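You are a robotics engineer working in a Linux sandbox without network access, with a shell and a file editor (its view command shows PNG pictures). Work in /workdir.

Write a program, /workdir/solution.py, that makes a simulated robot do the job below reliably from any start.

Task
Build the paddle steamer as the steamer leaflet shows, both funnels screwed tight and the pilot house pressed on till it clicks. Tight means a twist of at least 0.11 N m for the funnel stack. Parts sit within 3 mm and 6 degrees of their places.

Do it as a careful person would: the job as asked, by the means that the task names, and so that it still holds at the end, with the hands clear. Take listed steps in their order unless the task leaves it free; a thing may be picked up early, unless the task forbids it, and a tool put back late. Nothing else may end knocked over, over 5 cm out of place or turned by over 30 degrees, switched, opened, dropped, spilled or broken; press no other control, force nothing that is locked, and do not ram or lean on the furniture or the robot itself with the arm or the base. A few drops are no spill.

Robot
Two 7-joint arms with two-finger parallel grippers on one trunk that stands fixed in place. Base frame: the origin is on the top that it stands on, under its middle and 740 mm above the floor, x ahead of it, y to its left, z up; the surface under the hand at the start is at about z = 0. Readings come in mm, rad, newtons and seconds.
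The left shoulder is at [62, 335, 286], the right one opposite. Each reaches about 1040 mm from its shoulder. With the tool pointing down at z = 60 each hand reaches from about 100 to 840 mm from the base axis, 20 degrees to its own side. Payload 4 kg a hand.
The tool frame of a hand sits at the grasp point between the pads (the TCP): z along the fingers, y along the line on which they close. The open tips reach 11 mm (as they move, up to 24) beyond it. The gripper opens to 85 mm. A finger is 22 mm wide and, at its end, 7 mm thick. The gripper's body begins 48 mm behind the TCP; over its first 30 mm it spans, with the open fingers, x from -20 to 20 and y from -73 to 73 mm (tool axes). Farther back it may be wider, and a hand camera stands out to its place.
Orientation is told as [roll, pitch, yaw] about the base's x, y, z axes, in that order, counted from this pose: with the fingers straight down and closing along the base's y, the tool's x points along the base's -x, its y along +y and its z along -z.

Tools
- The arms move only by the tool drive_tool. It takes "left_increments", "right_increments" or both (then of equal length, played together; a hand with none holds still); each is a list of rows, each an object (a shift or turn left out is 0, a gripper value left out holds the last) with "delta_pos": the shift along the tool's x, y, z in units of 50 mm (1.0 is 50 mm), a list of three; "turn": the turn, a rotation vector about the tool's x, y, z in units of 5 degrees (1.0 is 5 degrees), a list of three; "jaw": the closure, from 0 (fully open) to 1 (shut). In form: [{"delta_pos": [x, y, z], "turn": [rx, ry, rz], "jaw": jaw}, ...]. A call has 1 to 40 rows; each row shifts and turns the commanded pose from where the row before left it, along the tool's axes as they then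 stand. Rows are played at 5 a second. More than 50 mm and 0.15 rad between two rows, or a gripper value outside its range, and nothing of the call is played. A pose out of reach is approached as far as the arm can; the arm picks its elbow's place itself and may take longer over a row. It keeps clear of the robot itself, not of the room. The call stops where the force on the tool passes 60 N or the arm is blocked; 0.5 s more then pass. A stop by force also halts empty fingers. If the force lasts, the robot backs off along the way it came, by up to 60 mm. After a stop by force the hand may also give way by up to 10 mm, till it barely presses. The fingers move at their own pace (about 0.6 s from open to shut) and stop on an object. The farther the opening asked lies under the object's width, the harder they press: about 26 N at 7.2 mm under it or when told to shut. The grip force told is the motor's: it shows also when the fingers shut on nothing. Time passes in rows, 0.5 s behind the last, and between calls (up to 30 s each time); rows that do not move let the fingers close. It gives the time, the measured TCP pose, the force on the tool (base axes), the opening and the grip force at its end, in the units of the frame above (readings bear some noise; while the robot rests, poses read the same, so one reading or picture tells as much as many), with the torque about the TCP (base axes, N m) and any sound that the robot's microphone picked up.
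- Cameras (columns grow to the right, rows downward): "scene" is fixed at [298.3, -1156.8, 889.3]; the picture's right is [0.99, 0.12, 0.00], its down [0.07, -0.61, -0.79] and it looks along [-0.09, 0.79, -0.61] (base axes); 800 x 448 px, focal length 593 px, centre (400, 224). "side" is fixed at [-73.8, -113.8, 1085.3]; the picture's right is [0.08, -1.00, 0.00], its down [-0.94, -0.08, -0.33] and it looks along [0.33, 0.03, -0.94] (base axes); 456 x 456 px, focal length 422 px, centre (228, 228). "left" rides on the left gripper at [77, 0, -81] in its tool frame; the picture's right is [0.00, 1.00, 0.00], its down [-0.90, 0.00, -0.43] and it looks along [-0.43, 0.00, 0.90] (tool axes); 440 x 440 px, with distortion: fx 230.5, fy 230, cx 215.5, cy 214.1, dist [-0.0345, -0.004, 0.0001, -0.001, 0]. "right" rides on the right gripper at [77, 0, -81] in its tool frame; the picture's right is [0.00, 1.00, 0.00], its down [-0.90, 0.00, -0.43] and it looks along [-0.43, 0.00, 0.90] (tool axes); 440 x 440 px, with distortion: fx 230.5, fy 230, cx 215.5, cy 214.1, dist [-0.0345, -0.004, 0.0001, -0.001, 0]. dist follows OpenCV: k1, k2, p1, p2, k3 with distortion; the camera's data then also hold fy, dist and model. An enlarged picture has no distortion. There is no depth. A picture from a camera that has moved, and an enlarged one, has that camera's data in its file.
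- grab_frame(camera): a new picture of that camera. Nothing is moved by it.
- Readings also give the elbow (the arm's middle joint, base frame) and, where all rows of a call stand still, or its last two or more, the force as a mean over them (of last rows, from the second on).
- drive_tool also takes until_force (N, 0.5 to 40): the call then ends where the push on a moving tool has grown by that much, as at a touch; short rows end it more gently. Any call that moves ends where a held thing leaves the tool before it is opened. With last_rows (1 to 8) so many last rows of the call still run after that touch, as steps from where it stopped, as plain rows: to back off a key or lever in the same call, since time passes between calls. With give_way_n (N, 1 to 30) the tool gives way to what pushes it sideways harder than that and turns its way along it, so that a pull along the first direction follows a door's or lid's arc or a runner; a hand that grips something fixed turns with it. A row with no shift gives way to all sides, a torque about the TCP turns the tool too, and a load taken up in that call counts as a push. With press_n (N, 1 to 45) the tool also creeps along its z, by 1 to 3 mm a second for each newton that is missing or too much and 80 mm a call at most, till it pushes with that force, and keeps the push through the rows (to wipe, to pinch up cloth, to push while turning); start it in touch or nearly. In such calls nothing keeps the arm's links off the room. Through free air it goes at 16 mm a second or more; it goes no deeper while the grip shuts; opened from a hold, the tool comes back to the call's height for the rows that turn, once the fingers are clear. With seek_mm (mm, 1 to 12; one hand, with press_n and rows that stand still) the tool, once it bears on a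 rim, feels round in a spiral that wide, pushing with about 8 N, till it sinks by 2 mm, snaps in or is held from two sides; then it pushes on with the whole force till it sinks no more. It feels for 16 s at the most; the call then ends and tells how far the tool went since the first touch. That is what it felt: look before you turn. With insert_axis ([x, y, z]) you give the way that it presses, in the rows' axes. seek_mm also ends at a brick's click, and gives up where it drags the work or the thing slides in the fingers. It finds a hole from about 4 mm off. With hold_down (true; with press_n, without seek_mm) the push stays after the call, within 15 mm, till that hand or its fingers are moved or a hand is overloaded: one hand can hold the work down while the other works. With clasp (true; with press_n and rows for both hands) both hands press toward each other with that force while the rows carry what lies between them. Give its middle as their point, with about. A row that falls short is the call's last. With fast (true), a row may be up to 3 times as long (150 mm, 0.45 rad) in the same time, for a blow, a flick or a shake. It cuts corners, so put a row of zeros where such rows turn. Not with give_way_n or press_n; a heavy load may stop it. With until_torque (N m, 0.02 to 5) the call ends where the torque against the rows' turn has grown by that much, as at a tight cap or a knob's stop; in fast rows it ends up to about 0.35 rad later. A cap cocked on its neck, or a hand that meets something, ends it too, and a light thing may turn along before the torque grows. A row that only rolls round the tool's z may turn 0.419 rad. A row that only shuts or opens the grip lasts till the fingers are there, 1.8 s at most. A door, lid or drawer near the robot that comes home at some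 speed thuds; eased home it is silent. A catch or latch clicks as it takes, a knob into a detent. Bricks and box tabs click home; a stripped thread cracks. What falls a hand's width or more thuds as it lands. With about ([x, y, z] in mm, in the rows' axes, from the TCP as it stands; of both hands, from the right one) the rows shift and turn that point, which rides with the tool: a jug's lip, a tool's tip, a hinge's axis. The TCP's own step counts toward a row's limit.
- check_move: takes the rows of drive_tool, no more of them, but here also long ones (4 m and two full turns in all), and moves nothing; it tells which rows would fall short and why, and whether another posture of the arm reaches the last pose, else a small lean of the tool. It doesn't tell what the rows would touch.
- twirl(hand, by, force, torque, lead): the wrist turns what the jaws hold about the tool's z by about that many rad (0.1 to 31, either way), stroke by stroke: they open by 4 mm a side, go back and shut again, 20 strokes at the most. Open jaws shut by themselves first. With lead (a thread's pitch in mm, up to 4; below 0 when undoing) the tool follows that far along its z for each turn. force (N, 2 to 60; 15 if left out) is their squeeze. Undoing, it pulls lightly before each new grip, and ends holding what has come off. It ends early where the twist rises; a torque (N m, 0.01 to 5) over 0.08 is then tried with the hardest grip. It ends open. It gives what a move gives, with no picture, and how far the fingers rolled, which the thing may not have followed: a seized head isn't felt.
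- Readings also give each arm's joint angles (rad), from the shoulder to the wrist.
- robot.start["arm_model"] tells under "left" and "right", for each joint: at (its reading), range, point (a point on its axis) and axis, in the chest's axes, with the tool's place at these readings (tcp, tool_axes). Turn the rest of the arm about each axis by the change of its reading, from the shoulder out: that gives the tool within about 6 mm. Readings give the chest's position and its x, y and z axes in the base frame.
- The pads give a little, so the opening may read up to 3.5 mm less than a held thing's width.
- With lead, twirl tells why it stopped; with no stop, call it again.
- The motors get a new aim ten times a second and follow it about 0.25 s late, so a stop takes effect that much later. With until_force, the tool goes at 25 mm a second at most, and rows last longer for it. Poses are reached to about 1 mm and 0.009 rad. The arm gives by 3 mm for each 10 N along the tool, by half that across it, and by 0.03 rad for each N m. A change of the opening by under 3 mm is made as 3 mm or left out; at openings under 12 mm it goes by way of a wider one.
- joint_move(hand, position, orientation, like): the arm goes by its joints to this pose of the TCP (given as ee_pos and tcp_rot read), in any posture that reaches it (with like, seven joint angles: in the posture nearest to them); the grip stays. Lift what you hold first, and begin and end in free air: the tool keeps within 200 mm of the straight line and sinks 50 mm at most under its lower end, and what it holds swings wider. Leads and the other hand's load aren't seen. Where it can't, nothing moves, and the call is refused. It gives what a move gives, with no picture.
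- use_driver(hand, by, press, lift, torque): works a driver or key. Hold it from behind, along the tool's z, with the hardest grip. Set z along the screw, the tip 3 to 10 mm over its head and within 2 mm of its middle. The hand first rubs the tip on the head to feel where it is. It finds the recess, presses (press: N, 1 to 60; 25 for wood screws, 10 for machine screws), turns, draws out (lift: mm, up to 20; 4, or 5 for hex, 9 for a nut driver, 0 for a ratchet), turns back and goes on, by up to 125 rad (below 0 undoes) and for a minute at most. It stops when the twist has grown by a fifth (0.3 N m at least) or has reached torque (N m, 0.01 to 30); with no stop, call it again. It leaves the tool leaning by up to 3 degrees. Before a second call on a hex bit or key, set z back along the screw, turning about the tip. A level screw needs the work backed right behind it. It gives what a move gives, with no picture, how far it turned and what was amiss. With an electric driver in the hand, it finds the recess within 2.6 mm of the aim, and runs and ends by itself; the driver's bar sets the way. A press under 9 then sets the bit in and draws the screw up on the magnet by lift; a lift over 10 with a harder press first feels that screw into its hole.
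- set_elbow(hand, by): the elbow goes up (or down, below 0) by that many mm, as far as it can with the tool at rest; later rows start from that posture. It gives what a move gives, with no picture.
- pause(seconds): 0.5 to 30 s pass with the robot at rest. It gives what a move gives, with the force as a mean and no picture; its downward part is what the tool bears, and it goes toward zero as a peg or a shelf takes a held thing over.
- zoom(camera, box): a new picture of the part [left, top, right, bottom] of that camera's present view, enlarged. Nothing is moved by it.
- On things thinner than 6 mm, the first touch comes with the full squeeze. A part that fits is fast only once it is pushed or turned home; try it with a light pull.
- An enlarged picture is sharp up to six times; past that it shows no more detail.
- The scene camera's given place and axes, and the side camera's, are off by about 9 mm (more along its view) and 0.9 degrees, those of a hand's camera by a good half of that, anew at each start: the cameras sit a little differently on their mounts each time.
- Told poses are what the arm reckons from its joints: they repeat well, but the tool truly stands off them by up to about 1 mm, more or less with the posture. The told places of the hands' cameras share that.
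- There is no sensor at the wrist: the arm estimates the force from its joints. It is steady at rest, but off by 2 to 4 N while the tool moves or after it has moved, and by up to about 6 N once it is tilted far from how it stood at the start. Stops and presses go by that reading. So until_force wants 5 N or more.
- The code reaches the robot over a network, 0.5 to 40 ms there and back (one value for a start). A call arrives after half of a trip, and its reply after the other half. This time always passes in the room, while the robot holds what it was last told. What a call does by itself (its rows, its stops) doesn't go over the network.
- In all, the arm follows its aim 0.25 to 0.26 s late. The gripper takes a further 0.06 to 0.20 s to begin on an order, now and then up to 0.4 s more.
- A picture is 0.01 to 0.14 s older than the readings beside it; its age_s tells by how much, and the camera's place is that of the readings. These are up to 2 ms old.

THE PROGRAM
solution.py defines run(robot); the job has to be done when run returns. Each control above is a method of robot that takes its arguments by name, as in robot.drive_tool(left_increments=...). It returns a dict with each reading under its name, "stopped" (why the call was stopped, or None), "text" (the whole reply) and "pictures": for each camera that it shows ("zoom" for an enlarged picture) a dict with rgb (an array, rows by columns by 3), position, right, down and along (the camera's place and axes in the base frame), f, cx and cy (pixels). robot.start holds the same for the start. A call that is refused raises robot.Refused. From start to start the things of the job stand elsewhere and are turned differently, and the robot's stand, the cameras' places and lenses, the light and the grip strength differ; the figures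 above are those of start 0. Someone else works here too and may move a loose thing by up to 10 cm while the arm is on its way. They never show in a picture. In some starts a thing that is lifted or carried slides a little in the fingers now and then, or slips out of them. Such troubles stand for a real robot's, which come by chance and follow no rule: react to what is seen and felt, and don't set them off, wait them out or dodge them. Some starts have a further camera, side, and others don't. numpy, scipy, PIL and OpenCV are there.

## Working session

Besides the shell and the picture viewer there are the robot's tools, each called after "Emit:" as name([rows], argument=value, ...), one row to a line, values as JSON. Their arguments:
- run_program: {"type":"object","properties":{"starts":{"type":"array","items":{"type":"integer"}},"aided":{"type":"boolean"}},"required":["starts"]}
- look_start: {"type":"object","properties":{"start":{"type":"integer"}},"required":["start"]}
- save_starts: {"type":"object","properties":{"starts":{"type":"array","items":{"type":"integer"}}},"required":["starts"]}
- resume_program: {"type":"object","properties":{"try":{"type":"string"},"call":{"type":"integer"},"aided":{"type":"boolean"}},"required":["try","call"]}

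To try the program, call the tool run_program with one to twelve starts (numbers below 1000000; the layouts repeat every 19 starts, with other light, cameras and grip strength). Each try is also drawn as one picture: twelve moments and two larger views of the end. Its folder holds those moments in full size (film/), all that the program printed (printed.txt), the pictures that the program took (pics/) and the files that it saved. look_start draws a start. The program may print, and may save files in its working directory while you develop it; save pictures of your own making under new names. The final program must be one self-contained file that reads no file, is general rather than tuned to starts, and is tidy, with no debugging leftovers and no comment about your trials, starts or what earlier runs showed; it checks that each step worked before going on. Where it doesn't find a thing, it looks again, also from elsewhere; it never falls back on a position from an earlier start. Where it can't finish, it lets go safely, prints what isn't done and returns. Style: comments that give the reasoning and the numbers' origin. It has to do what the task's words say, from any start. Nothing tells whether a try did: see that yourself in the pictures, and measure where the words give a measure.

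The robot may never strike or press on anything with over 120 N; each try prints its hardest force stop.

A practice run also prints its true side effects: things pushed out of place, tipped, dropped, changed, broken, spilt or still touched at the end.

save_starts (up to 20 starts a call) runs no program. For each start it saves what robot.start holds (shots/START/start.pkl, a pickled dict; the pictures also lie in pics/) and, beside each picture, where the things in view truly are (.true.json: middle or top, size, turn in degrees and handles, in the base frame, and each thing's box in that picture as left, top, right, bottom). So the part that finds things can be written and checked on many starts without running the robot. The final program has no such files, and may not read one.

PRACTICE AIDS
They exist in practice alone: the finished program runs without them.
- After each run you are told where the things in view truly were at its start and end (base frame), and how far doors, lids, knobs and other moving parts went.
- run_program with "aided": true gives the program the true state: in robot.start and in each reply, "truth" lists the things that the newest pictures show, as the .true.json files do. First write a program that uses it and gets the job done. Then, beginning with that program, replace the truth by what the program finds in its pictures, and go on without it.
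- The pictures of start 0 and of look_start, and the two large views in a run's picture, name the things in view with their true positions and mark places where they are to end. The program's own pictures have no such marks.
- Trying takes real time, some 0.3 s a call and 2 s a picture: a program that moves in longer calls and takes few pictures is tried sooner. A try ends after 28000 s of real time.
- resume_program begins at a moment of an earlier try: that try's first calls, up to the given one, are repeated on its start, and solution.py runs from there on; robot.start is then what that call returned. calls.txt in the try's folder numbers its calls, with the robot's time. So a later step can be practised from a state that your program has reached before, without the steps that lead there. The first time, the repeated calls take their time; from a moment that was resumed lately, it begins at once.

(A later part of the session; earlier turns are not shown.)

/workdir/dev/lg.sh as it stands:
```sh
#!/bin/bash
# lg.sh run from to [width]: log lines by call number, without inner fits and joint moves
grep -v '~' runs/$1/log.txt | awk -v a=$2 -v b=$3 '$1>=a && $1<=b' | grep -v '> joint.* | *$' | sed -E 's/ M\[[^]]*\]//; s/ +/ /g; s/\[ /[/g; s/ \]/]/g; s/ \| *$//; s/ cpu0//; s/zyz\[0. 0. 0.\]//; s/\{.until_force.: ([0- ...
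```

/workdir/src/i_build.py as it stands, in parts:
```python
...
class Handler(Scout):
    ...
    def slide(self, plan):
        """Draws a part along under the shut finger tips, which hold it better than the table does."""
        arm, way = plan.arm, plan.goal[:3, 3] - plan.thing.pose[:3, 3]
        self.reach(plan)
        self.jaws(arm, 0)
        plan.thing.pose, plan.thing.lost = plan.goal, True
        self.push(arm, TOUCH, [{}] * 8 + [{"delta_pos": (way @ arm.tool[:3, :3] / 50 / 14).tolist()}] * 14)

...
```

Emit:
run_program(starts=[100,101,102,103,104,105,106,107])

```text
start 100: the program ran to its end; ended at 731 s after 227 calls; force stops 0; side effects: none; picture: runs/023_start100/film.png
truly, at the start (base frame, mm): steamer hull middle [274.0, 35.0, 54.0], turned -158.0 degrees; saloon block middle [183.0, 325.0, 24.0], turned 72.0 degrees; promenade deck middle [316.0, 372.0, 21.0], turned -94.0 degrees; berth block middle [205.0, -252.0, 22.0], turned 150.0 degrees; steamer roof middle [312.0, -259.0, 26.0], turned -92.0 degrees; paddle wheel middle [422.0, 478.0, 33.0], turned -136.0 degrees; toy barrel middle [331.0, 247.0, 24.0], turned -85.0 degrees; toy barrel middle [491.0, 192.0, 11.0], turned -88.0 degrees; toy flagstaff middle [187.0, -158.0, 44.0], turned -139.0 degrees; funnel stack middle [458.0, -155.0, 20.0], turned 98.0 degrees; funnel stack middle [216.0, -350.0, 21.0], turned 119.0 degrees; pilot house middle [331.0, -95.0, 14.0], turned -171.0 degrees; tower leaflet middle [604.0, -175.0, 133.0], turned -90.0 degrees; steamer leaflet middle [604.0, 285.0, 133.0], turned -90.0 degrees; fittings board middle [317.0, -255.0, 9.0], turned -92.0 degrees; deck board middle [321.0, 374.0, 9.0], turned -94.0 degrees
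truly, at the end (base frame, mm): steamer hull middle [274.0, 35.0, 54.0], turned -158.0 degrees; saloon block middle [183.0, 325.0, 24.0], turned 72.0 degrees; promenade deck middle [316.0, 372.0, 21.0], turned -94.0 degrees; berth block middle [205.0, -252.0, 22.0], turned 150.0 degrees; steamer roof middle [312.0, -259.0, 26.0], turned -92.0 degrees; paddle wheel middle [422.0, 478.0, 33.0], turned -136.0 degrees; toy barrel middle [59.0, 1.0, 15.0], turned -65.0 degrees; toy barrel middle [491.0, 192.0, 11.0], turned -88.0 degrees; funnel stack middle [458.0, -155.0, 20.0], turned 98.0 degrees; funnel stack middle [216.0, -350.0, 21.0], turned 119.0 degrees; pilot house middle [331.0, -95.0, 14.0], turned -171.0 degrees
Stopped: the barrel could not be built in. Not built in: barrel, barrel, paddle wheel, saloon block, promenade deck, berth block, roof, funnel, funnel, flagstaff, pilot house.

start 101: the program ran to its end; ended at 2290 s after 1143 calls; force stops 0; side effects: none; picture: runs/023_start101/film.png
truly, at the start (base frame, mm): steamer hull middle [267.0, 60.0, 54.0], turned 159.0 degrees; saloon block middle [188.0, 388.0, 24.0], turned -60.0 degrees; promenade deck middle [324.0, 363.0, 21.0], turned -96.0 degrees; berth block middle [179.0, -196.0, 22.0], turned -142.0 degrees; steamer roof middle [411.0, -390.0, 18.0], turned -179.0 degrees; paddle wheel middle [448.0, 479.0, 33.0], turned -75.0 degrees; toy barrel middle [320.0, 490.0, 24.0], turned 140.0 degrees; toy barrel middle [435.0, 238.0, 24.0], turned 138.0 degrees; toy flagstaff middle [241.0, -406.0, 44.0], turned 56.0 degrees; funnel stack middle [304.0, -397.0, 20.0], turned 33.0 degrees; funnel stack middle [485.0, -130.0, 12.0], turned 39.0 degrees; pilot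 house middle [378.0, -257.0, 24.0], turned -36.0 degrees; tower leaflet middle [604.0, -175.0, 133.0], turned -90.0 degrees; steamer leaflet middle [604.0, 285.0, 133.0], turned -90.0 degrees; fittings board middle [330.0, -281.0, 9.0], turned -85.0 degrees; deck board middle [330.0, 365.0, 9.0], turned -96.0 degrees
truly, at the end (base frame, mm): steamer hull middle [264.0, 62.0, 54.0], turned 156.0 degrees; saloon block middle [271.0, 59.0, 39.0], turned 156.0 degrees; promenade deck middle [268.0, 60.0, 58.0], turned 156.0 degrees; berth block middle [271.0, 59.0, 75.0], turned 156.0 degrees; steamer roof middle [267.0, 61.0, 96.0], turned 156.0 degrees; paddle wheel middle [388.0, 9.0, 30.0], turned 156.0 degrees; toy barrel middle [173.0, 119.0, 33.0], turned 73.0 degrees; toy barrel middle [161.0, 90.0, 33.0], turned 85.0 degrees; toy flagstaff middle [140.0, 117.0, 59.0], turned 155.0 degrees; funnel stack middle [314.0, 41.0, 122.0], turned -12.0 degrees; funnel stack middle [266.0, 61.0, 122.0], turned 44.0 degrees; pilot house middle [224.0, 80.0, 111.0], turned -113.0 degrees
truly, parts that move: mitre lock knob turns from 0 (shut) to 120 (open) degrees: -0 at the start, -0 to -0 on the way, -0 at the end

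start 102: the program ran to its end; ended at 990 s after 361 calls; force stops 0; side effects: none; picture: runs/023_start102/film.png
truly, at the start (base frame, mm): steamer hull middle [224.0, 124.0, 54.0], turned 153.0 degrees; saloon block middle [153.0, 481.0, 24.0], turned -132.0 degrees; promenade deck middle [263.0, 408.0, 21.0], turned -92.0 degrees; berth block middle [125.0, -103.0, 22.0], turned -138.0 degrees; steamer roof middle [373.0, -82.0, 18.0], turned -113.0 degrees; paddle wheel middle [292.0, 645.0, 24.0], turned 78.0 degrees; toy barrel middle [171.0, 311.0, 24.0], turned -13.0 degrees; toy barrel middle [320.0, 413.0, 24.0], turned -18.0 degrees; toy flagstaff middle [258.0, -100.0, 44.0], turned -177.0 degrees; funnel stack middle [287.0, -332.0, 19.0], turned -41.0 degrees; funnel stack middle [192.0, -297.0, 21.0], turned 135.0 degrees; pilot house middle [324.0, -204.0, 24.0], turned 63.0 degrees; steamer leaflet middle [545.0, 357.0, 133.0], turned -88.0 degrees; tower leaflet middle [554.0, -125.0, 133.0], turned -90.0 degrees; fittings board middle [275.0, -197.0, 9.0], turned -86.0 degrees; deck board middle [268.0, 410.0, 9.0], turned -92.0 degrees
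truly, at the end (base frame, mm): steamer hull middle [224.0, 123.0, 54.0], turned 153.0 degrees; saloon block middle [153.0, 481.0, 24.0], turned -132.0 degrees; promenade deck middle [263.0, 408.0, 21.0], turned -92.0 degrees; berth block middle [125.0, -103.0, 22.0], turned -138.0 degrees; steamer roof middle [246.0, -21.0, 9.0], turned -159.0 degrees; paddle wheel middle [156.0, 669.0, 24.0], turned 93.0 degrees; toy barrel middle [121.0, 156.0, 33.0], turned -107.0 degrees; toy barrel middle [136.0, 185.0, 33.0], turned 64.0 degrees; toy flagstaff middle [258.0, -100.0, 44.0], turned -177.0 degrees; funnel stack middle [287.0, -332.0, 19.0], turned -41.0 degrees; funnel stack middle [192.0, -297.0, 21.0], turned 135.0 degrees; pilot house middle [324.0, -204.0, 24.0], turned 63.0 degrees
Stopped: the paddle wheel could not be built in. Not built in: paddle wheel, saloon block, promenade deck, berth block, roof, funnel, funnel, flagstaff, pilot house.

start 103: the program ran to its end; ended at 1615 s after 882 calls; force stops 0; side effects: none; picture: runs/023_start103/film.png
truly, at the start (base frame, mm): steamer hull middle [259.0, 10.0, 54.0], turned -156.0 degrees; saloon block middle [180.0, 266.0, 23.0], turned 106.0 degrees; promenade deck middle [324.0, 308.0, 21.0], turned -91.0 degrees; berth block middle [296.0, -390.0, 22.0], turned -2.0 degrees; steamer roof middle [349.0, -258.0, 24.0], turned -67.0 degrees; paddle wheel middle [443.0, 450.0, 30.0], turned -179.0 degrees; toy barrel middle [288.0, 437.0, 24.0], turned -29.0 degrees; toy barrel middle [425.0, 193.0, 24.0], turned -54.0 degrees; toy flagstaff middle [464.0, -305.0, 44.0], turned 157.0 degrees; funnel stack middle [311.0, -458.0, 16.0], turned 9.0 degrees; funnel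 stack middle [185.0, -125.0, 12.0], turned -89.0 degrees; pilot house middle [433.0, -373.0, 24.0], turned 13.0 degrees; long notched log middle [477.0, -701.0, 145.0], turned -90.0 degrees; long notched log middle [442.0, -700.0, 145.0], turned -90.0 degrees; steamer leaflet middle [590.0, 280.0, 133.0], turned -92.0 degrees; long notched log middle [407.0, -700.0, 145.0], turned -91.0 degrees
truly, at the end (base frame, mm): steamer hull middle [257.0, 9.0, 54.0], turned -160.0 degrees; saloon block middle [264.0, 11.0, 39.0], turned -160.0 degrees; promenade deck middle [262.0, 10.0, 58.0], turned -160.0 degrees; berth block middle [265.0, 11.0, 75.0], turned -160.0 degrees; steamer roof middle [260.0, 10.0, 96.0], turned -160.0 degrees; paddle wheel middle [384.0, 55.0, 30.0], turned -160.0 degrees; toy barrel middle [152.0, -14.0, 33.0], turned -95.0 degrees; toy barrel middle [163.0, -43.0, 33.0], turned -125.0 degrees; toy flagstaff middle [130.0, -39.0, 59.0], turned -159.0 degrees; funnel stack middle [259.0, 9.0, 122.0], turned 82.0 degrees; funnel stack middle [308.0, 27.0, 122.0], turned -22.0 degrees; pilot house middle [216.0, -6.0, 111.0], turned 110.0 degrees

start 104: the program ran to its end; ended at 1699 s after 960 calls; force stops 0; side effects: none; picture: runs/023_start104/film.png
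truly, at the start (base frame, mm): steamer hull middle [324.0, 146.0, 54.0], turned -148.0 degrees; saloon block middle [177.0, 514.0, 24.0], turned 17.0 degrees; promenade deck middle [313.0, 466.0, 21.0], turned -82.0 degrees; berth block middle [186.0, -127.0, 22.0], turned 2.0 degrees; steamer roof middle [308.0, -125.0, 26.0], turned 104.0 degrees; paddle wheel middle [397.0, 540.0, 33.0], turned 143.0 degrees; toy barrel middle [200.0, 422.0, 24.0], turned -40.0 degrees; toy barrel middle [371.0, 357.0, 24.0], turned 48.0 degrees; toy flagstaff middle [254.0, 6.0, 5.0], turned 168.0 degrees; funnel stack middle [267.0, -352.0, 12.0], turned 49.0 degrees; funnel stack middle [385.0, -156.0, 21.0], turned 179.0 degrees; pilot house middle [410.0, -331.0, 14.0], turned -8.0 degrees; steamer leaflet middle [604.0, 385.0, 133.0], turned -90.0 degrees; deck board middle [317.0, 469.0, 9.0], turned -82.0 degrees; tower leaflet middle [604.0, -75.0, 133.0], turned -90.0 degrees; fittings board middle [325.0, -165.0, 9.0], turned -90.0 degrees
truly, at the end (base frame, mm): steamer hull middle [323.0, 150.0, 54.0], turned -150.0 degrees; saloon block middle [328.0, 154.0, 39.0], turned -150.0 degrees; promenade deck middle [327.0, 152.0, 58.0], turned -150.0 degrees; berth block middle [329.0, 154.0, 75.0], turned -150.0 degrees; steamer roof middle [325.0, 152.0, 96.0], turned -150.0 degrees; paddle wheel middle [439.0, 219.0, 30.0], turned -150.0 degrees; toy barrel middle [239.0, 82.0, 33.0], turned -141.0 degrees; toy barrel middle [223.0, 110.0, 33.0], turned -5.0 degrees; toy flagstaff middle [206.0, 82.0, 59.0], turned -149.0 degrees; funnel stack middle [370.0, 177.0, 122.0], turned 152.0 degrees; funnel stack middle [325.0, 151.0, 122.0], turned -45.0 degrees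; pilot house middle [285.0, 128.0, 111.0], turned 31.0 degrees
truly, parts that move: mitre lock knob turns from 0 (shut) to 120 (open) degrees: -0 at the start, -0 to -0 on the way, -0 at the end

start 105: the program ran to its end; ended at 1126 s after 463 calls; force stops 0; side effects: none; picture: runs/023_start105/film.png
truly, at the start (base frame, mm): steamer hull middle [255.0, 72.0, 54.0], turned 19.0 degrees; saloon block middle [214.0, 461.0, 24.0], turned -44.0 degrees; promenade deck middle [331.0, 374.0, 21.0], turned -94.0 degrees; berth block middle [216.0, -279.0, 22.0], turned -89.0 degrees; steamer roof middle [295.0, -398.0, 19.0], turned -97.0 degrees; paddle wheel middle [452.0, 461.0, 33.0], turned -170.0 degrees; toy barrel middle [248.0, 332.0, 24.0], turned 68.0 degrees; toy barrel middle [386.0, 249.0, 24.0], turned -23.0 degrees; toy flagstaff middle [491.0, -260.0, 17.0], turned 100.0 degrees; funnel stack middle [415.0, -41.0, 12.0], turned 79.0 degrees; funnel stack middle [213.0, -172.0, 21.0], turned -11.0 degrees; pilot house middle [451.0, -208.0, 24.0], turned -29.0 degrees; steamer leaflet middle [604.0, 285.0, 133.0], turned -90.0 degrees; tower leaflet middle [604.0, -175.0, 133.0], turned -90.0 degrees; fittings board middle [316.0, -278.0, 9.0], turned -89.0 degrees; deck board middle [336.0, 376.0, 9.0], turned -94.0 degrees
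truly, at the end (base frame, mm): steamer hull middle [255.0, 72.0, 54.0], turned 18.0 degrees; saloon block middle [248.0, 69.0, 39.0], turned 18.0 degrees; promenade deck middle [251.0, 70.0, 58.0], turned 18.0 degrees; berth block middle [248.0, 69.0, 75.0], turned 18.0 degrees; steamer roof middle [140.0, 178.0, 75.0], turned -90.0 degrees; paddle wheel middle [127.0, 28.0, 30.0], turned -162.0 degrees; toy barrel middle [360.0, 90.0, 33.0], turned 43.0 degrees; toy barrel middle [351.0, 121.0, 33.0], turned -24.0 degrees; toy flagstaff middle [491.0, -260.0, 17.0], turned 100.0 degrees; funnel stack middle [415.0, -41.0, 12.0], turned 79.0 degrees; funnel stack middle [213.0, -172.0, 21.0], turned -11.0 degrees; pilot house middle [451.0, -208.0, 24.0], turned -29.0 degrees
Stopped: the roof could not be built in. Not built in: roof, funnel, funnel, flagstaff, pilot house.

start 106: the program ran to its end; ended at 1947 s after 938 calls; force stops 0; side effects: none; picture: runs/023_start106/film.png
truly, at the start (base frame, mm): steamer hull middle [244.0, -80.0, 54.0], turned -23.0 degrees; saloon block middle [221.0, 138.0, 24.0], turned -68.0 degrees; promenade deck middle [329.0, 239.0, 21.0], turned -85.0 degrees; berth block middle [180.0, -355.0, 22.0], turned 78.0 degrees; steamer roof middle [295.0, -326.0, 26.0], turned 95.0 degrees; paddle wheel middle [293.0, 444.0, 24.0], turned -74.0 degrees; toy barrel middle [434.0, 215.0, 24.0], turned 88.0 degrees; toy barrel middle [455.0, 271.0, 24.0], turned -74.0 degrees; toy flagstaff middle [225.0, -243.0, 44.0], turned 59.0 degrees; funnel stack middle [421.0, -382.0, 18.0], turned -53.0 degrees; funnel stack middle [254.0, -452.0, 21.0], turned -155.0 degrees; pilot house middle [384.0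, -477.0, 24.0], turned 18.0 degrees; long notched log middle [442.0, -750.0, 145.0], turned -90.0 degrees; long notched log middle [407.0, -750.0, 145.0], turned -91.0 degrees; long notched log middle [477.0, -751.0, 145.0], turned -90.0 degrees; long notched log middle [372.0, -749.0, 145.0], turned -91.0 degrees
truly, at the end (base frame, mm): steamer hull middle [242.0, -83.0, 54.0], turned -29.0 degrees; saloon block middle [236.0, -80.0, 39.0], turned -29.0 degrees; promenade deck middle [238.0, -81.0, 58.0], turned -29.0 degrees; berth block middle [235.0, -79.0, 75.0], turned -29.0 degrees; steamer roof middle [239.0, -81.0, 96.0], turned -29.0 degrees; paddle wheel middle [124.0, -17.0, 30.0], turned 151.0 degrees; toy barrel middle [343.0, -121.0, 33.0], turned -23.0 degrees; toy barrel middle [327.0, -148.0, 33.0], turned -178.0 degrees; toy flagstaff middle [266.0, -3.0, 5.0], turned -129.0 degrees; funnel stack middle [195.0, -56.0, 122.0], turned -134.0 degrees; funnel stack middle [240.0, -82.0, 122.0], turned 25.0 degrees; pilot house middle [384.0, -478.0, 24.0], turned 17.0 degrees
Stopped: the flagstaff could not be built in. Not built in: flagstaff, pilot house.

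start 107: the program ran to its end; ended at 1748 s after 938 calls; force stops 0; side effects: none; picture: runs/023_start107/film.png
truly, at the start (base frame, mm): steamer hull middle [300.0, -44.0, 54.0], turned -86.0 degrees; saloon block middle [187.0, 208.0, 24.0], turned 159.0 degrees; promenade deck middle [308.0, 276.0, 21.0], turned -92.0 degrees; berth block middle [220.0, -453.0, 22.0], turned 113.0 degrees; steamer roof middle [362.0, -344.0, 23.0], turned -3.0 degrees; paddle wheel middle [486.0, 263.0, 24.0], turned 0.0 degrees; toy barrel middle [332.0, 155.0, 24.0], turned 92.0 degrees; toy barrel middle [219.0, 292.0, 24.0], turned -93.0 degrees; toy flagstaff middle [183.0, -283.0, 44.0], turned -144.0 degrees; funnel stack middle [233.0, -259.0, 21.0], turned -68.0 degrees; funnel stack middle [318.0, -482.0, 21.0], turned 12.0 degrees; pilot house middle [378.0, -525.0, 14.0], turned 125.0 degrees; tower leaflet middle [604.0, -275.0, 133.0], turned -90.0 degrees; fittings board middle [309.0, -365.0, 9.0], turned -89.0 degrees; long notched log middle [442.0, -750.0, 145.0], turned -90.0 degrees; long notched log middle [407.0, -750.0, 145.0], turned -91.0 degrees
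truly, at the end (base frame, mm): steamer hull middle [292.0, -47.0, 54.0], turned -91.0 degrees; saloon block middle [293.0, -40.0, 39.0], turned -91.0 degrees; promenade deck middle [293.0, -42.0, 58.0], turned -91.0 degrees; berth block middle [292.0, -39.0, 75.0], turned -91.0 degrees; steamer roof middle [293.0, -44.0, 96.0], turned -91.0 degrees; paddle wheel middle [296.0, 89.0, 30.0], turned -91.0 degrees; toy barrel middle [306.0, -153.0, 33.0], turned 100.0 degrees; toy barrel middle [274.0, -152.0, 33.0], turned -92.0 degrees; toy flagstaff middle [289.0, -182.0, 59.0], turned -91.0 degrees; funnel stack middle [293.0, 7.0, 122.0], turned 107.0 degrees; funnel stack middle [292.0, -45.0, 122.0], turned 20.0 degrees; pilot house middle [291.0, -91.0, 111.0], turned 90.0 degrees
```

```bash
cd /workdir && cat > dev/tr.sh <<'EOF'
#!/bin/bash
# troubles and steps, one line a run
for r in "$@"; do for d in runs/$r*; do echo -n "${d#runs/}: "; grep -E '!!|# build_in|# slide|seek_mm|Traceback' $d/log.txt | sed -E 's/^ *([0-9]+) +[0-9.]+ +# build_in (...).*/\2/; s/^ *([0-9]+) +[0-9.]+ +> .*seek_mm.*/[\1 seek]/; s/^ *([0-9]+) +[0-9.]+ +# slide.*/[\1 SLIDE]/; s/^ *([0-9]+) +[0-9.]+ +!! stress (....).*/\2/; s/^ *([0-9]+) +[0-9.]+ +!! ([a-z_]+) (Trouble|NoWay) (the )?(.*)/[\1 \2: \5]/; s/[a-z_]+: [a-z ]+ slipped out of the fingers/slip/; s/there is no room to take hold of the [a-z ]+ s/noroom s/; s/[a-z ]+ lies otherwise than was thought/ otherwise/; s/ is not where it was/ gone/; s/hand met something on its way down/met/' | tr '\n' ' ' | cut -c1-${W:-1500}; echo; done; done
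EOF
W=1300 dev/tr.sh 023; wc -l /tmp/bench_a.txt; grep -cE 'FAIL|LOOP' /tmp/bench_a.txt; grep -c ' w0 ' /tmp/bench_a.txt; grep -E 'FAIL|LOOP' /tmp/bench_a.txt | cut -c1-130
```

```text
023_start100: BAR DROP [81 plan: noroom s0] [90 plan: noroom s1] [99 plan: noroom s2] [108 plan: noroom s3] [117 plan: noroom s4] [126 plan: noroom s5] [135 plan: noroom s6] [144 plan: noroom s7] [153 plan: noroom s8] [162 plan: noroom s9] [171 plan: noroom s10] [180 plan: noroom s11] [189 plan: noroom s12] [198 plan: noroom s13] [207 plan: noroom s14] [216 plan: noroom s15] [225 plan: noroom s16] [225 build_in: barrel could not be built in s17] 

023_start101: BAR DROP [105 reach: otherwise s0] [105 SLIDE] [122 SLIDE] [142 SLIDE] [162 SLIDE] [182 SLIDE] [202 SLIDE] [222 SLIDE] BAR [304 reach: barrel gone s1] WHE [350 reach: paddle wheel gone s2] DROP SAL [457 fit_on: left arm can't get there s3] DEC [514 reach: otherwise s4] BER DROP ROO FUN FUN FLA DROP [849 slip s5] [864 reach: otherwise s6] [872 reach: otherwise s7] [879 reach: otherwise s8] [890 reach: pilot house gone s9] [890 SLIDE] [912 reach: otherwise s10] [925 slip s11] [934 reach: otherwise s12] [960 reach: otherwise s13] HOU DROP [1047 slip s14] 

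023_start102: BAR DROP [77 reach: left arm can't get there s0] BAR WHE DROP [189 slip s1] [212 slip s2] [212 plan: noroom s3] [219 plan: noroom s4] [225 plan: noroom s5] [231 plan: noroom s6] [237 plan: noroom s7] [271 plan: noroom s8] [277 plan: noroom s9] [283 plan: noroom s10] [289 plan: noroom s11] [323 plan: noroom s12] [329 plan: noroom s13] [335 plan: noroom s14] [341 plan: noroom s15] [347 plan: noroom s16] [353 plan: noroom s17] [359 plan: noroom s18] [359 build_in: paddle wheel could not be built in s19] 

023_start103: BAR BAR WHE [130 reach: otherwise s0] [144 slip s1] [153 reach: paddle wheel gone s2] SAL DROP DEC BER DROP ROO DROP [428 SLIDE] FUN DROP [511 slip s3] FUN [642 plan: noroom s4] [648 plan: noroom s5] FLA DROP HOU 

023_start104: BAR DROP BAR WHE DROP SAL DEC DROP BER ROO DROP FUN DROP FUN FLA [796 seek] HOU 

023_start105: BAR BAR WHE SAL DROP DEC BER DROP ROO DROP [399 plan: noroom s0] [405 plan: noroom s1] [409 plan: noroom s2] [413 plan: noroom s3] [417 plan: noroom s4] [421 plan: noroom s5] [425 plan: noroom s6] [429 plan: noroom s7] [433 plan: noroom s8] [437 plan: noroom s9] [441 plan: noroom s10] [445 plan: noroom s11] [449 plan: noroom s12] [453 plan: noroom s13] [457 plan: noroom s14] [461 plan: noroom s15] [461 build_in: roof could not be built in s16] 

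023_start106: BAR DROP BAR WHE [202 slip s0] DROP SAL DEC BER DROP ROO FUN DROP [518 slip s1] FUN FLA DROP [742 reach: otherwise s2] [754 slip s3] [796 slip s4] [803 SLIDE] [828 pick_up: jaws did not close well on the flagstaff s5] [828 SLIDE] [832 reach: otherwise s6] [835 reach: otherwise s7] [843 SLIDE] [865 reach: otherwise s8] [865 SLIDE] [890 pick_up: jaws did not close well on the flagstaff s9] [890 SLIDE] [916 reach: otherwise s10] [916 SLIDE] [936 reach: otherwise s11] [936 build_in: flagstaff could not be built in s12] 

023_start107: BAR BAR [116 seek] WHE SAL DROP [210 reach: otherwise s0] DEC BER DROP FLIP ROO FUN [429 reach: funnel gone s1] DROP [450 slip s2] [513 reach: funnel gone s3] FUN [617 pick_up: jaws did not close well on the funnel s4] FLA HOU DROP [859 reach: pilot house gone s5] 

357 /tmp/bench_a.txt
62
47
110 L11 pilo r2 at[296. -31.  15.] hull[29. 65. 15.] pilo r c13.5 w0 t0>0 r2 d70 | pilo l c10.5 w0 t0>0 r2 d70 | pilo l c9.5 w0 t0
113 L5 barr r1 at[  97. -268.   11.] hull[278. 215.  11.] bert r c9.6 w42 t30>30 r0 d272 | FAIL 4s
118 L7 pilo r2 at[ 99. 443.  15.] hull[ 256. -228.   15.] FAIL 2s
129 L10 prom r1 at[232. 466.  91.] hull[106. 380.  92.] FAIL 1s
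130 L13 prom r2 at[179. 205.  30.] hull[  27. -151.   30.] prom l c12.1 w8 t30>60 r1 d68 | FAIL 49s
135 L9 roof r2 at[387. 284.  28.] hull[-126.  -82.   28.] roof l c13.6 w8 t30>60 r1 d244 | FAIL 52s
136 L18 barr r1 at[123. 360.  11.] hull[-240.  119.   11.] FAIL 6s
139 L8 prom r1 at[194.  86.  82.] hull[ 29. -95.  83.] FAIL 196s
143 L17 prom r2 at[ 269. -449.   39.] hull[-349.  197.   39.] prom r c13.4 w8 t30>60 r1 d326 | FAIL 128s
145 L9 roof r2 at[ 70. 620.   5.] hull[ -36. -536.    5.] roof l c13.9 w56 t26>60 r1 d412 | FAIL 123s
154 L5 roof r1 at[103.  84.  75.] hull[ 141. -109.   75.] FAIL 102s
158 L7 pilo r2 at[ 342. -457.   15.] hull[-369.  464.   15.] pilo r c24.3 w0 t20>20 r2 d70 | pilo r c20.5 w0 t0>0 r2 d40 | pilo r 
175 L14 roof r2 at[157. 443.  28.] hull[154. 445.  28.] roof l c29.1 w0 t20>20 r2 d70 | roof l c5.0 w0 t20>20 r2 d70 | roof l c8.2
180 L4 roof r2 at[243. 183.   5.] hull[-13. 109.   5.] roof r c12.4 w56 t26>60 r1 d98 | FAIL 41s
183 L18 pilo r2 at[117.  49.  15.] hull[ -94. -156.   15.] pilo r c14.1 w0 t0>0 r2 d40 | pilo r c13.8 w0 t0>0 r2 d20 | pilo r c14.
186 L0 roof r2 at[392.  62.  28.] hull[-95. -94.  28.] roof l c14.6 w8 t30>60 r1 d217 | FAIL 24s
197 L17 pilo r2 at[380.  57.  15.] hull[  39. -145.   15.] pilo l c12.3 w0 t0>0 r2 d70 | pilo l c11.4 w0 t0>0 r2 d20 | pilo l c11.
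208 L16 pilo r2 at[429. 258.  15.] hull[175.  30.  15.] flag l c7.1 w14 t0>0 r0 d179 | pilo l c13.4 w0 t0>0 r2 d70 | pilo l c12.2 
211 L3 prom r1 at[ 365. -141.   82.] hull[ 54. 149.  83.] FAIL 107s
212 L0 roof r2 at[ 177. -116.   28.] hull[146.  48.  28.] roof r c14.6 w8 t45>45 r1 d195 | FAIL 21s
216 L18 pilo r2 at[478. 109.  15.] hull[192.  71.  15.] pilo l c19.6 w0 t0>0 r2 d70 | pilo l c15.2 w0 t0>0 r2 d70 | pilo l c11.7 w
218 L11 pilo r2 at[299. -36.  15.] hull[34. 62. 15.] pilo r c11.9 w0 t0>0 r2 d70 | pilo l c11.3 w0 t0>0 r2 d40 | pilo l c10.4 w0 t
222 L7 prom r2 at[253.  19.  30.] hull[-74.  80.  30.] FAIL 1s
225 L16 roof r2 at[370.  29.   5.] hull[  16. -145.    5.] roof l c13.9 w56 t26>60 r1 d286 | FAIL 16s
231 L3 roof r1 at[ 370. -122.   75.] hull[ 35. 144.  75.] FAIL 82s
232 L12 roof r1 at[215. -67.  75.] hull[ 17. -86.  75.] FAIL 79s
238 L12 prom r2 at[431. -59.  30.] hull[ 24. 130.  30.] prom r c13.5 w8 t30>60 r1 d343 | FAIL 41s
245 L18 prom r2 at[348. 267.  30.] hull[  2. 147.  30.] prom l c12.9 w8 t45>45 r1 d76 | FAIL 46s
249 L13 pilo r2 at[335. -10.  15.] hull[100. 105.  15.] pilo r c11.4 w0 t0>0 r2 d20 | pilo r c11.7 w0 t0>0 r2 d70 | pilo r c9.7 w0
251 L1 roof r1 at[265. 158.  75.] hull[-30. -74.  75.] FAIL 61s
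254 L5 prom r2 at[524. 614.  30.] hull[-449. -443.   30.] FAIL 2s
267 L10 roof r2 at[326.   6.  28.] hull[ 46. -86.  28.] roof r c14.1 w8 t30>60 r1 d76 | FAIL 37s
272 L1 prom r2 at[254. 146.  30.] hull[-14. -67.  30.] prom l c14.7 w8 t30>60 r1 d243 | FAIL 37s
274 L9 pilo r2 at[202. 347.  24.] hull[  -2. -234.   24.] pilo l c9.9 w0 t20>20 r2 d70 | pilo l c5.5 w0 t20>20 r2 d70 | pilo l c5.
280 L7 pilo r2 at[280. 177.  15.] hull[-26. -72.  15.] pilo l c13.9 w0 t20>20 r2 d70 | pilo l c13.6 w0 t0>0 r2 d20 | pilo l c13.1 
281 L9 prom r2 at[235. 188.  30.] hull[ 54. -82.  30.] prom l c13.1 w8 t45>45 r1 d98 | FAIL 11s
282 L14 roof r1 at[306.  74.  75.] hull[57. 60. 75.] FAIL 44s
284 L4 roof r2 at[382. 222.  28.] hull[126.  76.  28.] roof l c12.5 w8 t30>60 r1 d210 | FAIL 61s
286 L5 prom r2 at[238.  83.  30.] hull[ 15. -58.  30.] prom l c14.8 w8 t30>60 r1 d158 | FAIL 69s
289 L12 flag r0 at[105. 278.  35.] hull[-335. -172.   35.] FAIL 2s
303 L7 padd r1 at[118. -33.  32.] hull[ 23. 188.  32.] bert l c9.1 w42 t0>0 r0 d396 | bert l c6.9 w42 t0>0 r0 d0 | bert l c6.9 w42
307 L18 roof r1 at[239. 262.  75.] hull[-91.  89.  75.] FAIL 39s
312 L0 roof r2 at[125. -48.  28.] hull[186. -27.  28.] roof r c14.0 w8 t45>45 r1 d137 | FAIL 11s
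313 L5 roof r2 at[162. 129.  28.] hull[  69. -129.   28.] roof l c12.0 w8 t30>60 r1 d88 | FAIL 40s
317 L3 pilo r2 at[ 303. -211.   15.] hull[146. 132.  15.] pilo r c10.4 w0 t0>0 r2 d20 | pilo r c10.5 w0 t0>0 r2 d20 | pilo r c10.1
318 L2 pilo r2 at[344. 251.  15.] hull[130.  69.  15.] flag l c7.0 w14 t0>0 r0 d166 | pilo l c14.4 w0 t20>20 r2 d40 | pilo l c15.1
340 L1 flag r0 at[373. 524.  35.] hull[-272. -368.   35.] flag l c23.2 w0 t0>0 r0 d20 | flag l c23.1 w0 t0>0 r0 d20 | flag l c23.0
359 L9 prom r2 at[327.  64.  30.] hull[41. 72. 30.] prom l c14.2 w8 t30>60 r1 d236 | FAIL 12s
360 L16 pilo r2 at[ 107. -156.   15.] hull[-303. -184.   15.] pilo r c11.8 w0 t20>20 r2 d70 | pilo l c11.9 w0 t0>0 r2 d20 | pilo r
367 L14 prom r2 at[150. 165.  30.] hull[-16. 226.  30.] prom r c13.1 w8 t30>60 r1 d53 | FAIL 41s
373 L11 pilo r2 at[330.  61.  15.] hull[ 24. 163.  15.] pilo l c10.1 w0 t0>0 r2 d70 | pilo l c9.4 w0 t0>0 r2 d20 | pilo l c9.3 w0 
375 L5 pilo r2 at[299. -90.  15.] hull[ 23. 126.  15.] pilo r c13.9 w0 t0>0 r2 d40 | pilo r c12.9 w0 t0>0 r2 d20 | pilo r c13.6 w0
379 L13 roof r1 at[ 71. 432.  75.] hull[ -85. -375.   75.] FAIL 35s
393 L13 prom r1 at[427.  51.  82.] hull[ -4. 140.  83.] FAIL 30s
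397 L17 prom r2 at[363.  44.  30.] hull[  37. -124.   30.] prom l c13.6 w8 t30>60 r1 d65 | FAIL 28s
422 L4 roof r1 at[397.  65.  75.] hull[ 64. -68.  75.] FAIL 37s
423 L9 roof r2 at[254. 245.  28.] hull[   8. -120.   28.] roof l c12.7 w8 t45>45 r1 d116 | FAIL 26s
427 L18 roof r2 at[374. -42.  28.] hull[ 175. -111.   28.] roof r c13.7 w8 t30>60 r1 d300 | FAIL 35s
428 L5 funn r1 at[ 126. -427.   12.] hull[310. 373.  12.] FAIL 2s
440 L2 pilo r2 at[170. 165.  15.] hull[-64.  82.  15.] pilo r c17.0 w0 t0>0 r2 d40 | pilo r c16.9 w0 t0>0 r2 d20 | pilo r c16.7 w0
442 L10 prom r2 at[198. 222.  30.] hull[ -5. 160.  30.] FAIL 0s
451 L14 prom r2 at[339.  66.  54.] hull[79. 34. 54.] prom l c12.8 w8 t30>60 r1 d178 | FAIL 32s
```

```bash
cd /workdir && dev/lg.sh 023_start101 84 262 200 | grep -E 'find|= plan|!!|press_n' | cut -c1-190 | head -32; dev/lg.sh 023_start103 410 455 200 | grep -E 'find|= plan|!!|press_n' | cut -c1-190
```

```text
 99 195.5 = plan plan BARREL right cost 11.3 w30.0 tip[-3. 4.8 -0.] tilt90 [220. 220. 11.3] zyz[-150. 90. 180.] cpu1
 105 209.1 !! reach Trouble the barrel lies otherwise than was thought s0
 105 209.1 = plan plan BARREL right cost 20.3 w0.0 tip[21.1 1.5 -1.5] tilt89 [146.2 242.1 11.4] zyz[55.7 90. 180.] cpu2
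 113 230.4 > drive r 22 {'press_n': 8.0, 'insert_axis': array([0.34, -0. , 0.94])} [155.9 240.5 26.3] tilt20 gap0.0/25 F[-0.7 7.4 9.5] err[-15.56 -63.03 -28.55]
 122 249.5 e848 find BARREL [161.2 310.3 11.5] [161.2 310.3 11.5] zyz[-124.8 90. 150.] merit=1.25
 122 249.5 = plan plan BARREL right cost 20.3 w0.0 tip[21.1 -1.5 1.5] tilt79 [161.2 240.3 11.5] zyz[55.2 90. -180.] cpu2
 134 292.0 > drive r 22 {'press_n': 8.0, 'insert_axis': array([0.34, 0. , 0.94])} [173.3 245. 26.3] tilt20 gap0.0/23 F[-1. 4.4 6.8] err[1.78 -66.69 -28.82]
 142 308.9 e959 find BARREL [162.6 309.4 11.5] [162.6 309.4 11.5] zyz[-138.5 90. 165.] merit=1.21
 142 308.9 = plan plan BARREL right cost 19.4 w0.0 tip[21.1 1.5 -1.5] tilt94 [162.6 239.4 11.5] zyz[41.5 90. -180.] cpu2
 154 351.9 > drive r 22 {'press_n': 8.0, 'insert_axis': array([0.34, -0. , 0.94])} [169.6 233.5 26.6] tilt20 gap0.0/25 F[-2.5 5.2 10.6] err[0.75 -65.33 -28.67]
 162 371.1 e1062 find BARREL [160.4 312.2 11.5] [160.4 312.2 11.5] zyz[-138.2 90. 180.] merit=1.22
 162 371.1 = plan plan BARREL right cost 18.8 w0.0 tip[20. 4.2 -4.5] tilt91 [160.4 242.2 11.5] zyz[-138.2 90. -180.] cpu2
 174 412.3 > drive r 22 {'press_n': 8.0, 'insert_axis': array([0.34, 0. , 0.94])} [170.4 241.8 26.4] tilt20 gap0.0/26 F[-0.7 2.2 3.6] err[1.07 -69.43 -27.65]
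 182 430.7 e1165 find BARREL [163.4 305.6 11.3] [163.4 305.6 11.3] zyz[-143.9 90. 180.] merit=1.21
 182 430.7 = plan plan BARREL right cost 21.2 w0.0 tip[20. -4.2 4.5] tilt106 [145.2 238. 11.3] zyz[-143.9 90. 180.] cpu2
 194 471.8 > drive r 22 {'press_n': 8.0, 'insert_axis': array([0.34, -0. , 0.94])} [157.2 235.2 26.3] tilt20 gap0.0/24 F[-0.6 4. 7.6] err[-15.66 -63.76 -27.45]
 202 488.7 e1276 find BARREL [165.2 301.9 11.5] [165.2 301.9 11.5] zyz[-150.8 90. 180.] merit=1.20
 202 488.7 = plan plan BARREL right cost 21.2 w0.0 tip[20.3 -4.3 -1.5] tilt95 [147.1 234.3 11.5] zyz[-150.8 90. 180.] cpu2
 214 529.6 > drive r 22 {'press_n': 8.0, 'insert_axis': array([0.34, -0. , 0.94])} [161.4 228.7 26.3] tilt20 gap0.0/23 F[-0.3 4.5 9.1] err[-15.27 -63.48 -27.54]
 222 548.2 e1379 find BARREL [160.6 311.1 11.3] [160.6 311.1 11.3] zyz[-152.4 90. 165.] merit=1.24
 222 548.2 = plan plan BARREL right cost 23.1 w0.0 tip[19.3 -4.7 -7.] tilt109 [160.6 241.1 11.3] zyz[-152.4 90. 180.] cpu2
 234 587.8 > drive r 22 {'press_n': 8.0, 'insert_axis': array([0.34, -0. , 0.94])} [181.1 244.2 35.2] tilt20 gap0.0/26 F[-1.4 4.5 7.9] err[1.7 -67.18 -17.94]
 242 605.0 e1490 find BARREL [158.4 300.9 11.5] [158.4 300.9 11.5] zyz[-156.8 90. 180.] merit=1.23
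 242 605.0 = plan plan BARREL left cost 11.2 w22.4 tip[-0.7 0. 1.7] tilt135 [220. 220. 15.] zyz[-43.7 180. 180.]
 262 653.3 = plan plan BARREL left cost 5.0 w22.4 tip[-0.9 -0. -2.4] tilt15 direct cpu1
 419 615.4 !! stress DROP ROOF [204. 50. 136.]
 428 629.7 e1650 find ROOF [195.2 69.1 9.3] [195.2 69.1 0.8] zyz[-74.7 0.1 -82.1] merit=1.39
 428 629.7 = plan plan ROOF left cost 8.2 w0.0 tip[-1.7 2.7 18.] tilt0 [244.7 118.6 0.8] zyz[-74.7 0.1 -82.1] cpu4
 439 653.8 > drive l 22 {'press_n': 8.0, 'insert_axis': array([-0., -0., 1.])} [247.1 114.9 31.8] tilt0 gap0.0/32 F[-3.7 -0.1 9.2] err[49.21 48.34 -10.83]
 445 661.5 e1699 find ROOF [244.1 117.1 9.3] [244.1 117.1 0.8] zyz[-82.1 0.1 -74.6] merit=1.38
 445 661.5 = plan plan ROOF left cost 6.8 w56.0 tip[0. -0. 2.] tilt0 direct
```

```bash
cd /workdir && dev/lg.sh 023_start102 160 240 200 | grep -E 'find|= plan|!!|press_n' | cut -c1-170; python3 dev/why.py 023_start102 5 WHEEL | tail -2;  dev/lg.sh 023_start106 715 940 200 | grep -E 'find|= plan|!!|press_n' | cut -c1-170
```

```text
 172 336.7 = plan plan WHEEL left cost 6.3 w76.0 tip[1.6 0. -8.8] tilt15 [340. 600. 23.8] zyz[60. 0. 0.]
 187 363.2 !! stress DROP WHEEL [308. 633. 160.]
 189 365.4 !! set_down Trouble the paddle wheel slipped out of the fingers s1
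 195 377.4 e1139 find WHEEL [158.7 669.6 23.3] [158.7 669.6 23.3] zyz[86.5 0. 6.8] merit=1.21
 195 377.4 = plan plan ROOF left cost 11.4 w56.0 tip[0. 0. 3.] tilt0 [140. 20. 0.] zyz[-150. 0. 0.] cpu1
 212 408.9 !! set_down Trouble the roof slipped out of the fingers s2
 212 408.9 !! plan Trouble there is no room to take hold of the paddle wheel s3
 219 423.3 e1221 find WHEEL [156.9 671.2 23.3] [156.9 671.2 23.3] zyz[-131.6 0. -135.1] merit=1.23
 219 423.3 !! plan Trouble there is no room to take hold of the paddle wheel s4
 225 446.3 e1248 find WHEEL [157.3 671.1 23.4] [157.3 671.1 23.4] zyz[-141.7 0. -124.9] merit=1.25
 225 446.3 !! plan Trouble there is no room to take hold of the paddle wheel s5
 231 467.1 e1293 find WHEEL [157.1 670.9 23.2] [157.1 670.9 23.2] zyz[-144.9 0. -121.8] merit=1.25
 231 467.1 !! plan Trouble there is no room to take hold of the paddle wheel s6
 237 492.0 e1335 find WHEEL [157.1 670.9 23.2] [157.1 670.9 23.2] zyz[-138.7 0. -128.] merit=1.26
 237 492.0 !! plan Trouble there is no room to take hold of the paddle wheel s7
left 104 posture 6 high 0 room 4 best room 5.1 posture&high 0 best room then -99.0 all 0 tilts []
right 104 posture 0 high 0 room 4 best room 5.1 posture&high 0 best room then -99.0 all 0 tilts []
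 735 1352.9 = plan plan FLAGSTAFF left cost 14.1 w5 tip[-0. -2.2 26.9] tilt55 [195.8 -272.7 9.] zyz[120. 0. 0.] cpu1
 742 1374.6 !! reach Trouble the flagstaff lies otherwise than was thought s2
 742 1374.6 = plan plan FLAGSTAFF left cost 17.3 w5 tip[0.3 -3. 26.] tilt55 [195.8 -272.7 9.] zyz[120. 0. 0.] cpu1
 754 1404.0 !! pick_up Trouble the flagstaff slipped out of the fingers s3
 761 1419.0 e2613 find FLAGSTAFF [185.9 -271. 13.6] [204.3 -301.8 16.2] zyz[107.4 94.1 -91.1] merit=1.31
 761 1419.0 = plan plan FLAGSTAFF left cost 12.5 w14 tip[-0.4 3.5 3.] tilt90 [224.8 -306.1 16.] zyz[120. 90. -90.] cpu2
 782 1475.7 = plan plan FLAGSTAFF left cost 16.7 w5 tip[-0. -4.1 27.1] tilt45 [195.8 -272.7 9.] zyz[120. 0. 0.] cpu1
 796 1509.9 !! set_down Trouble the flagstaff slipped out of the fingers s4
 803 1521.0 e2958 find FLAGSTAFF [261.4 -5.6 4.9] [227.2 5.2 7.2] zyz[-31.1 93.6 -90.4] merit=1.13
 803 1521.0 = plan plan FLAGSTAFF right cost 10.7 w0.0 tip[-1.7 -11.7 35.] tilt99 [287.8 40.2 7.2] zyz[-31.1 93.6 -90.4] cpu5
 811 1557.4 > drive r 22 {'press_n': 8.0, 'insert_axis': array([0.4 , 0.04, 0.91])} [322.6 31.9 26.] tilt24 gap0.0/27 F[-2.4 -1.9 4.9] err[59.32 33.93 -12.07]
 820 1571.6 e3109 find FLAGSTAFF [263.7 -6.6 6.4] [229.4 4.1 8.] zyz[-31. 92.5 -90.6] merit=1.13
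 820 1571.6 = plan plan FLAGSTAFF left cost 11.8 w5 tip[0.2 0.5 32.] tilt90 [285.5 70.2 7.] zyz[-30. 90. -90.] cpu3
 828 1599.7 !! pick_up Trouble the jaws did not close well on the flagstaff s5
 828 1599.7 = plan plan FLAGSTAFF left cost 10.4 w0.0 tip[-1.4 -11.7 34.8] tilt95 [264.5 64.5 8.4] zyz[-30.6 95. -92.3] cpu5
 832 1614.4 !! reach Trouble the flagstaff lies otherwise than was thought s6
 832 1614.4 = plan plan FLAGSTAFF left cost 13.9 w5 tip[0.2 0.5 32.] tilt90 [285.5 70.2 7.] zyz[-30. 90. -90.] cpu3
 835 1623.3 !! reach Trouble the flagstaff lies otherwise than was thought s7
 843 1641.3 e3354 find FLAGSTAFF [262.7 -5.2 5.1] [229.3 8.1 7.1] zyz[-35.3 93.3 -90.5] merit=1.15
 843 1641.3 = plan plan FLAGSTAFF right cost 10.6 w0.0 tip[-1.7 -11.8 35.1] tilt93 [289.9 43.1 7.1] zyz[-35.3 93.3 -90.5] cpu5
 851 1673.8 > drive r 22 {'press_n': 8.0, 'insert_axis': array([0.04, -0. , 1.])} [319.7 25.9 24.1] tilt3 gap0.0/26 F[-6. -2.2 8.3] err[58.47 35.2 -16.38]
 859 1686.6 e3535 find FLAGSTAFF [265.3 -6.3 7.] [232. 7.2 7.] zyz[-35.6 90.1 -90.] merit=1.13
 859 1686.6 = plan plan FLAGSTAFF right cost 13.7 w5 tip[0.2 0.5 32.] tilt90 [295.2 86.1 7.] zyz[-60. 90. -90.] cpu3
 865 1708.7 !! reach Trouble the flagstaff lies otherwise than was thought s8
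 865 1708.7 = plan plan FLAGSTAFF right cost 13.1 w0.0 tip[-1.5 -11.7 34.8] tilt82 [291.4 43.6 7.2] zyz[-35.6 94.8 -91.3] cpu4
 874 1739.5 > drive r 22 {'press_n': 8.0, 'insert_axis': array([-0.4 , 0.07, 0.92])} [328.9 30.3 26.1] tilt24 gap0.0/25 F[-5.8 -3.9 8.9] err[59.35 35.57 -11.29]
 882 1756.6 e3745 find FLAGSTAFF [265.2 -6.1 7.] [231.9 7.5 7.] zyz[-35.6 90.1 -90.] merit=1.14
 882 1756.6 = plan plan FLAGSTAFF left cost 14.2 w5 tip[0.2 0.5 32.] tilt90 [285.5 70.2 7.] zyz[-30. 90. -90.] cpu3
 890 1787.9 !! pick_up Trouble the jaws did not close well on the flagstaff s9
 890 1787.9 = plan plan FLAGSTAFF left cost 12.7 w0.0 tip[-1.4 -11.7 34.8] tilt91 [292.4 42.5 8.4] zyz[-35.7 95. -92.4] cpu4
 900 1821.7 > drive l 22 {'press_n': 8.0, 'insert_axis': array([-0.33, 0.03, 0.94])} [327.4 29.4 26.1] tilt20 gap0.0/27 F[-5.8 -1.4 7.6] err[58.98 32.91 -13.09]
 906 1829.8 e4014 find FLAGSTAFF [266.9 -4.4 6.3] [234.7 11.6 7.8] zyz[-40. 92.3 -90.1] merit=1.11
 906 1829.8 = plan plan FLAGSTAFF right cost 15.8 w5 tip[0.2 0.5 32.] tilt90 [295.2 86.1 7.] zyz[-60. 90. -90.] cpu3
 916 1867.8 !! reach Trouble the flagstaff lies otherwise than was thought s10
 916 1867.8 = plan plan FLAGSTAFF right cost 13.1 w0.0 tip[-1.2 -11.7 22.8] tilt95 [293.6 48. 8.] zyz[-39.9 95.2 -93.1] cpu4
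 926 1905.9 > drive r 22 {'press_n': 8.0, 'insert_axis': array([0.02, -0.02, 1.])} [310.8 34.4 23.7] tilt1 gap0.0/28 F[-3.7 -3.8 8.3] err[58.87 34.93 -16.89]
 934 1918.6 e4287 find FLAGSTAFF [267.2 -4.2 6.9] [235. 11.6 8.1] zyz[-39.8 91.8 -90.1] merit=1.14
 934 1918.6 = plan plan FLAGSTAFF left cost 16.4 w5 tip[0.2 0.5 32.] tilt90 [285.5 70.2 7.] zyz[-30. 90. -90.] cpu2
 936 1936.0 !! reach Trouble the flagstaff lies otherwise than was thought s11
 936 1936.0 !! build_in Trouble the flagstaff could not be built in s12
```

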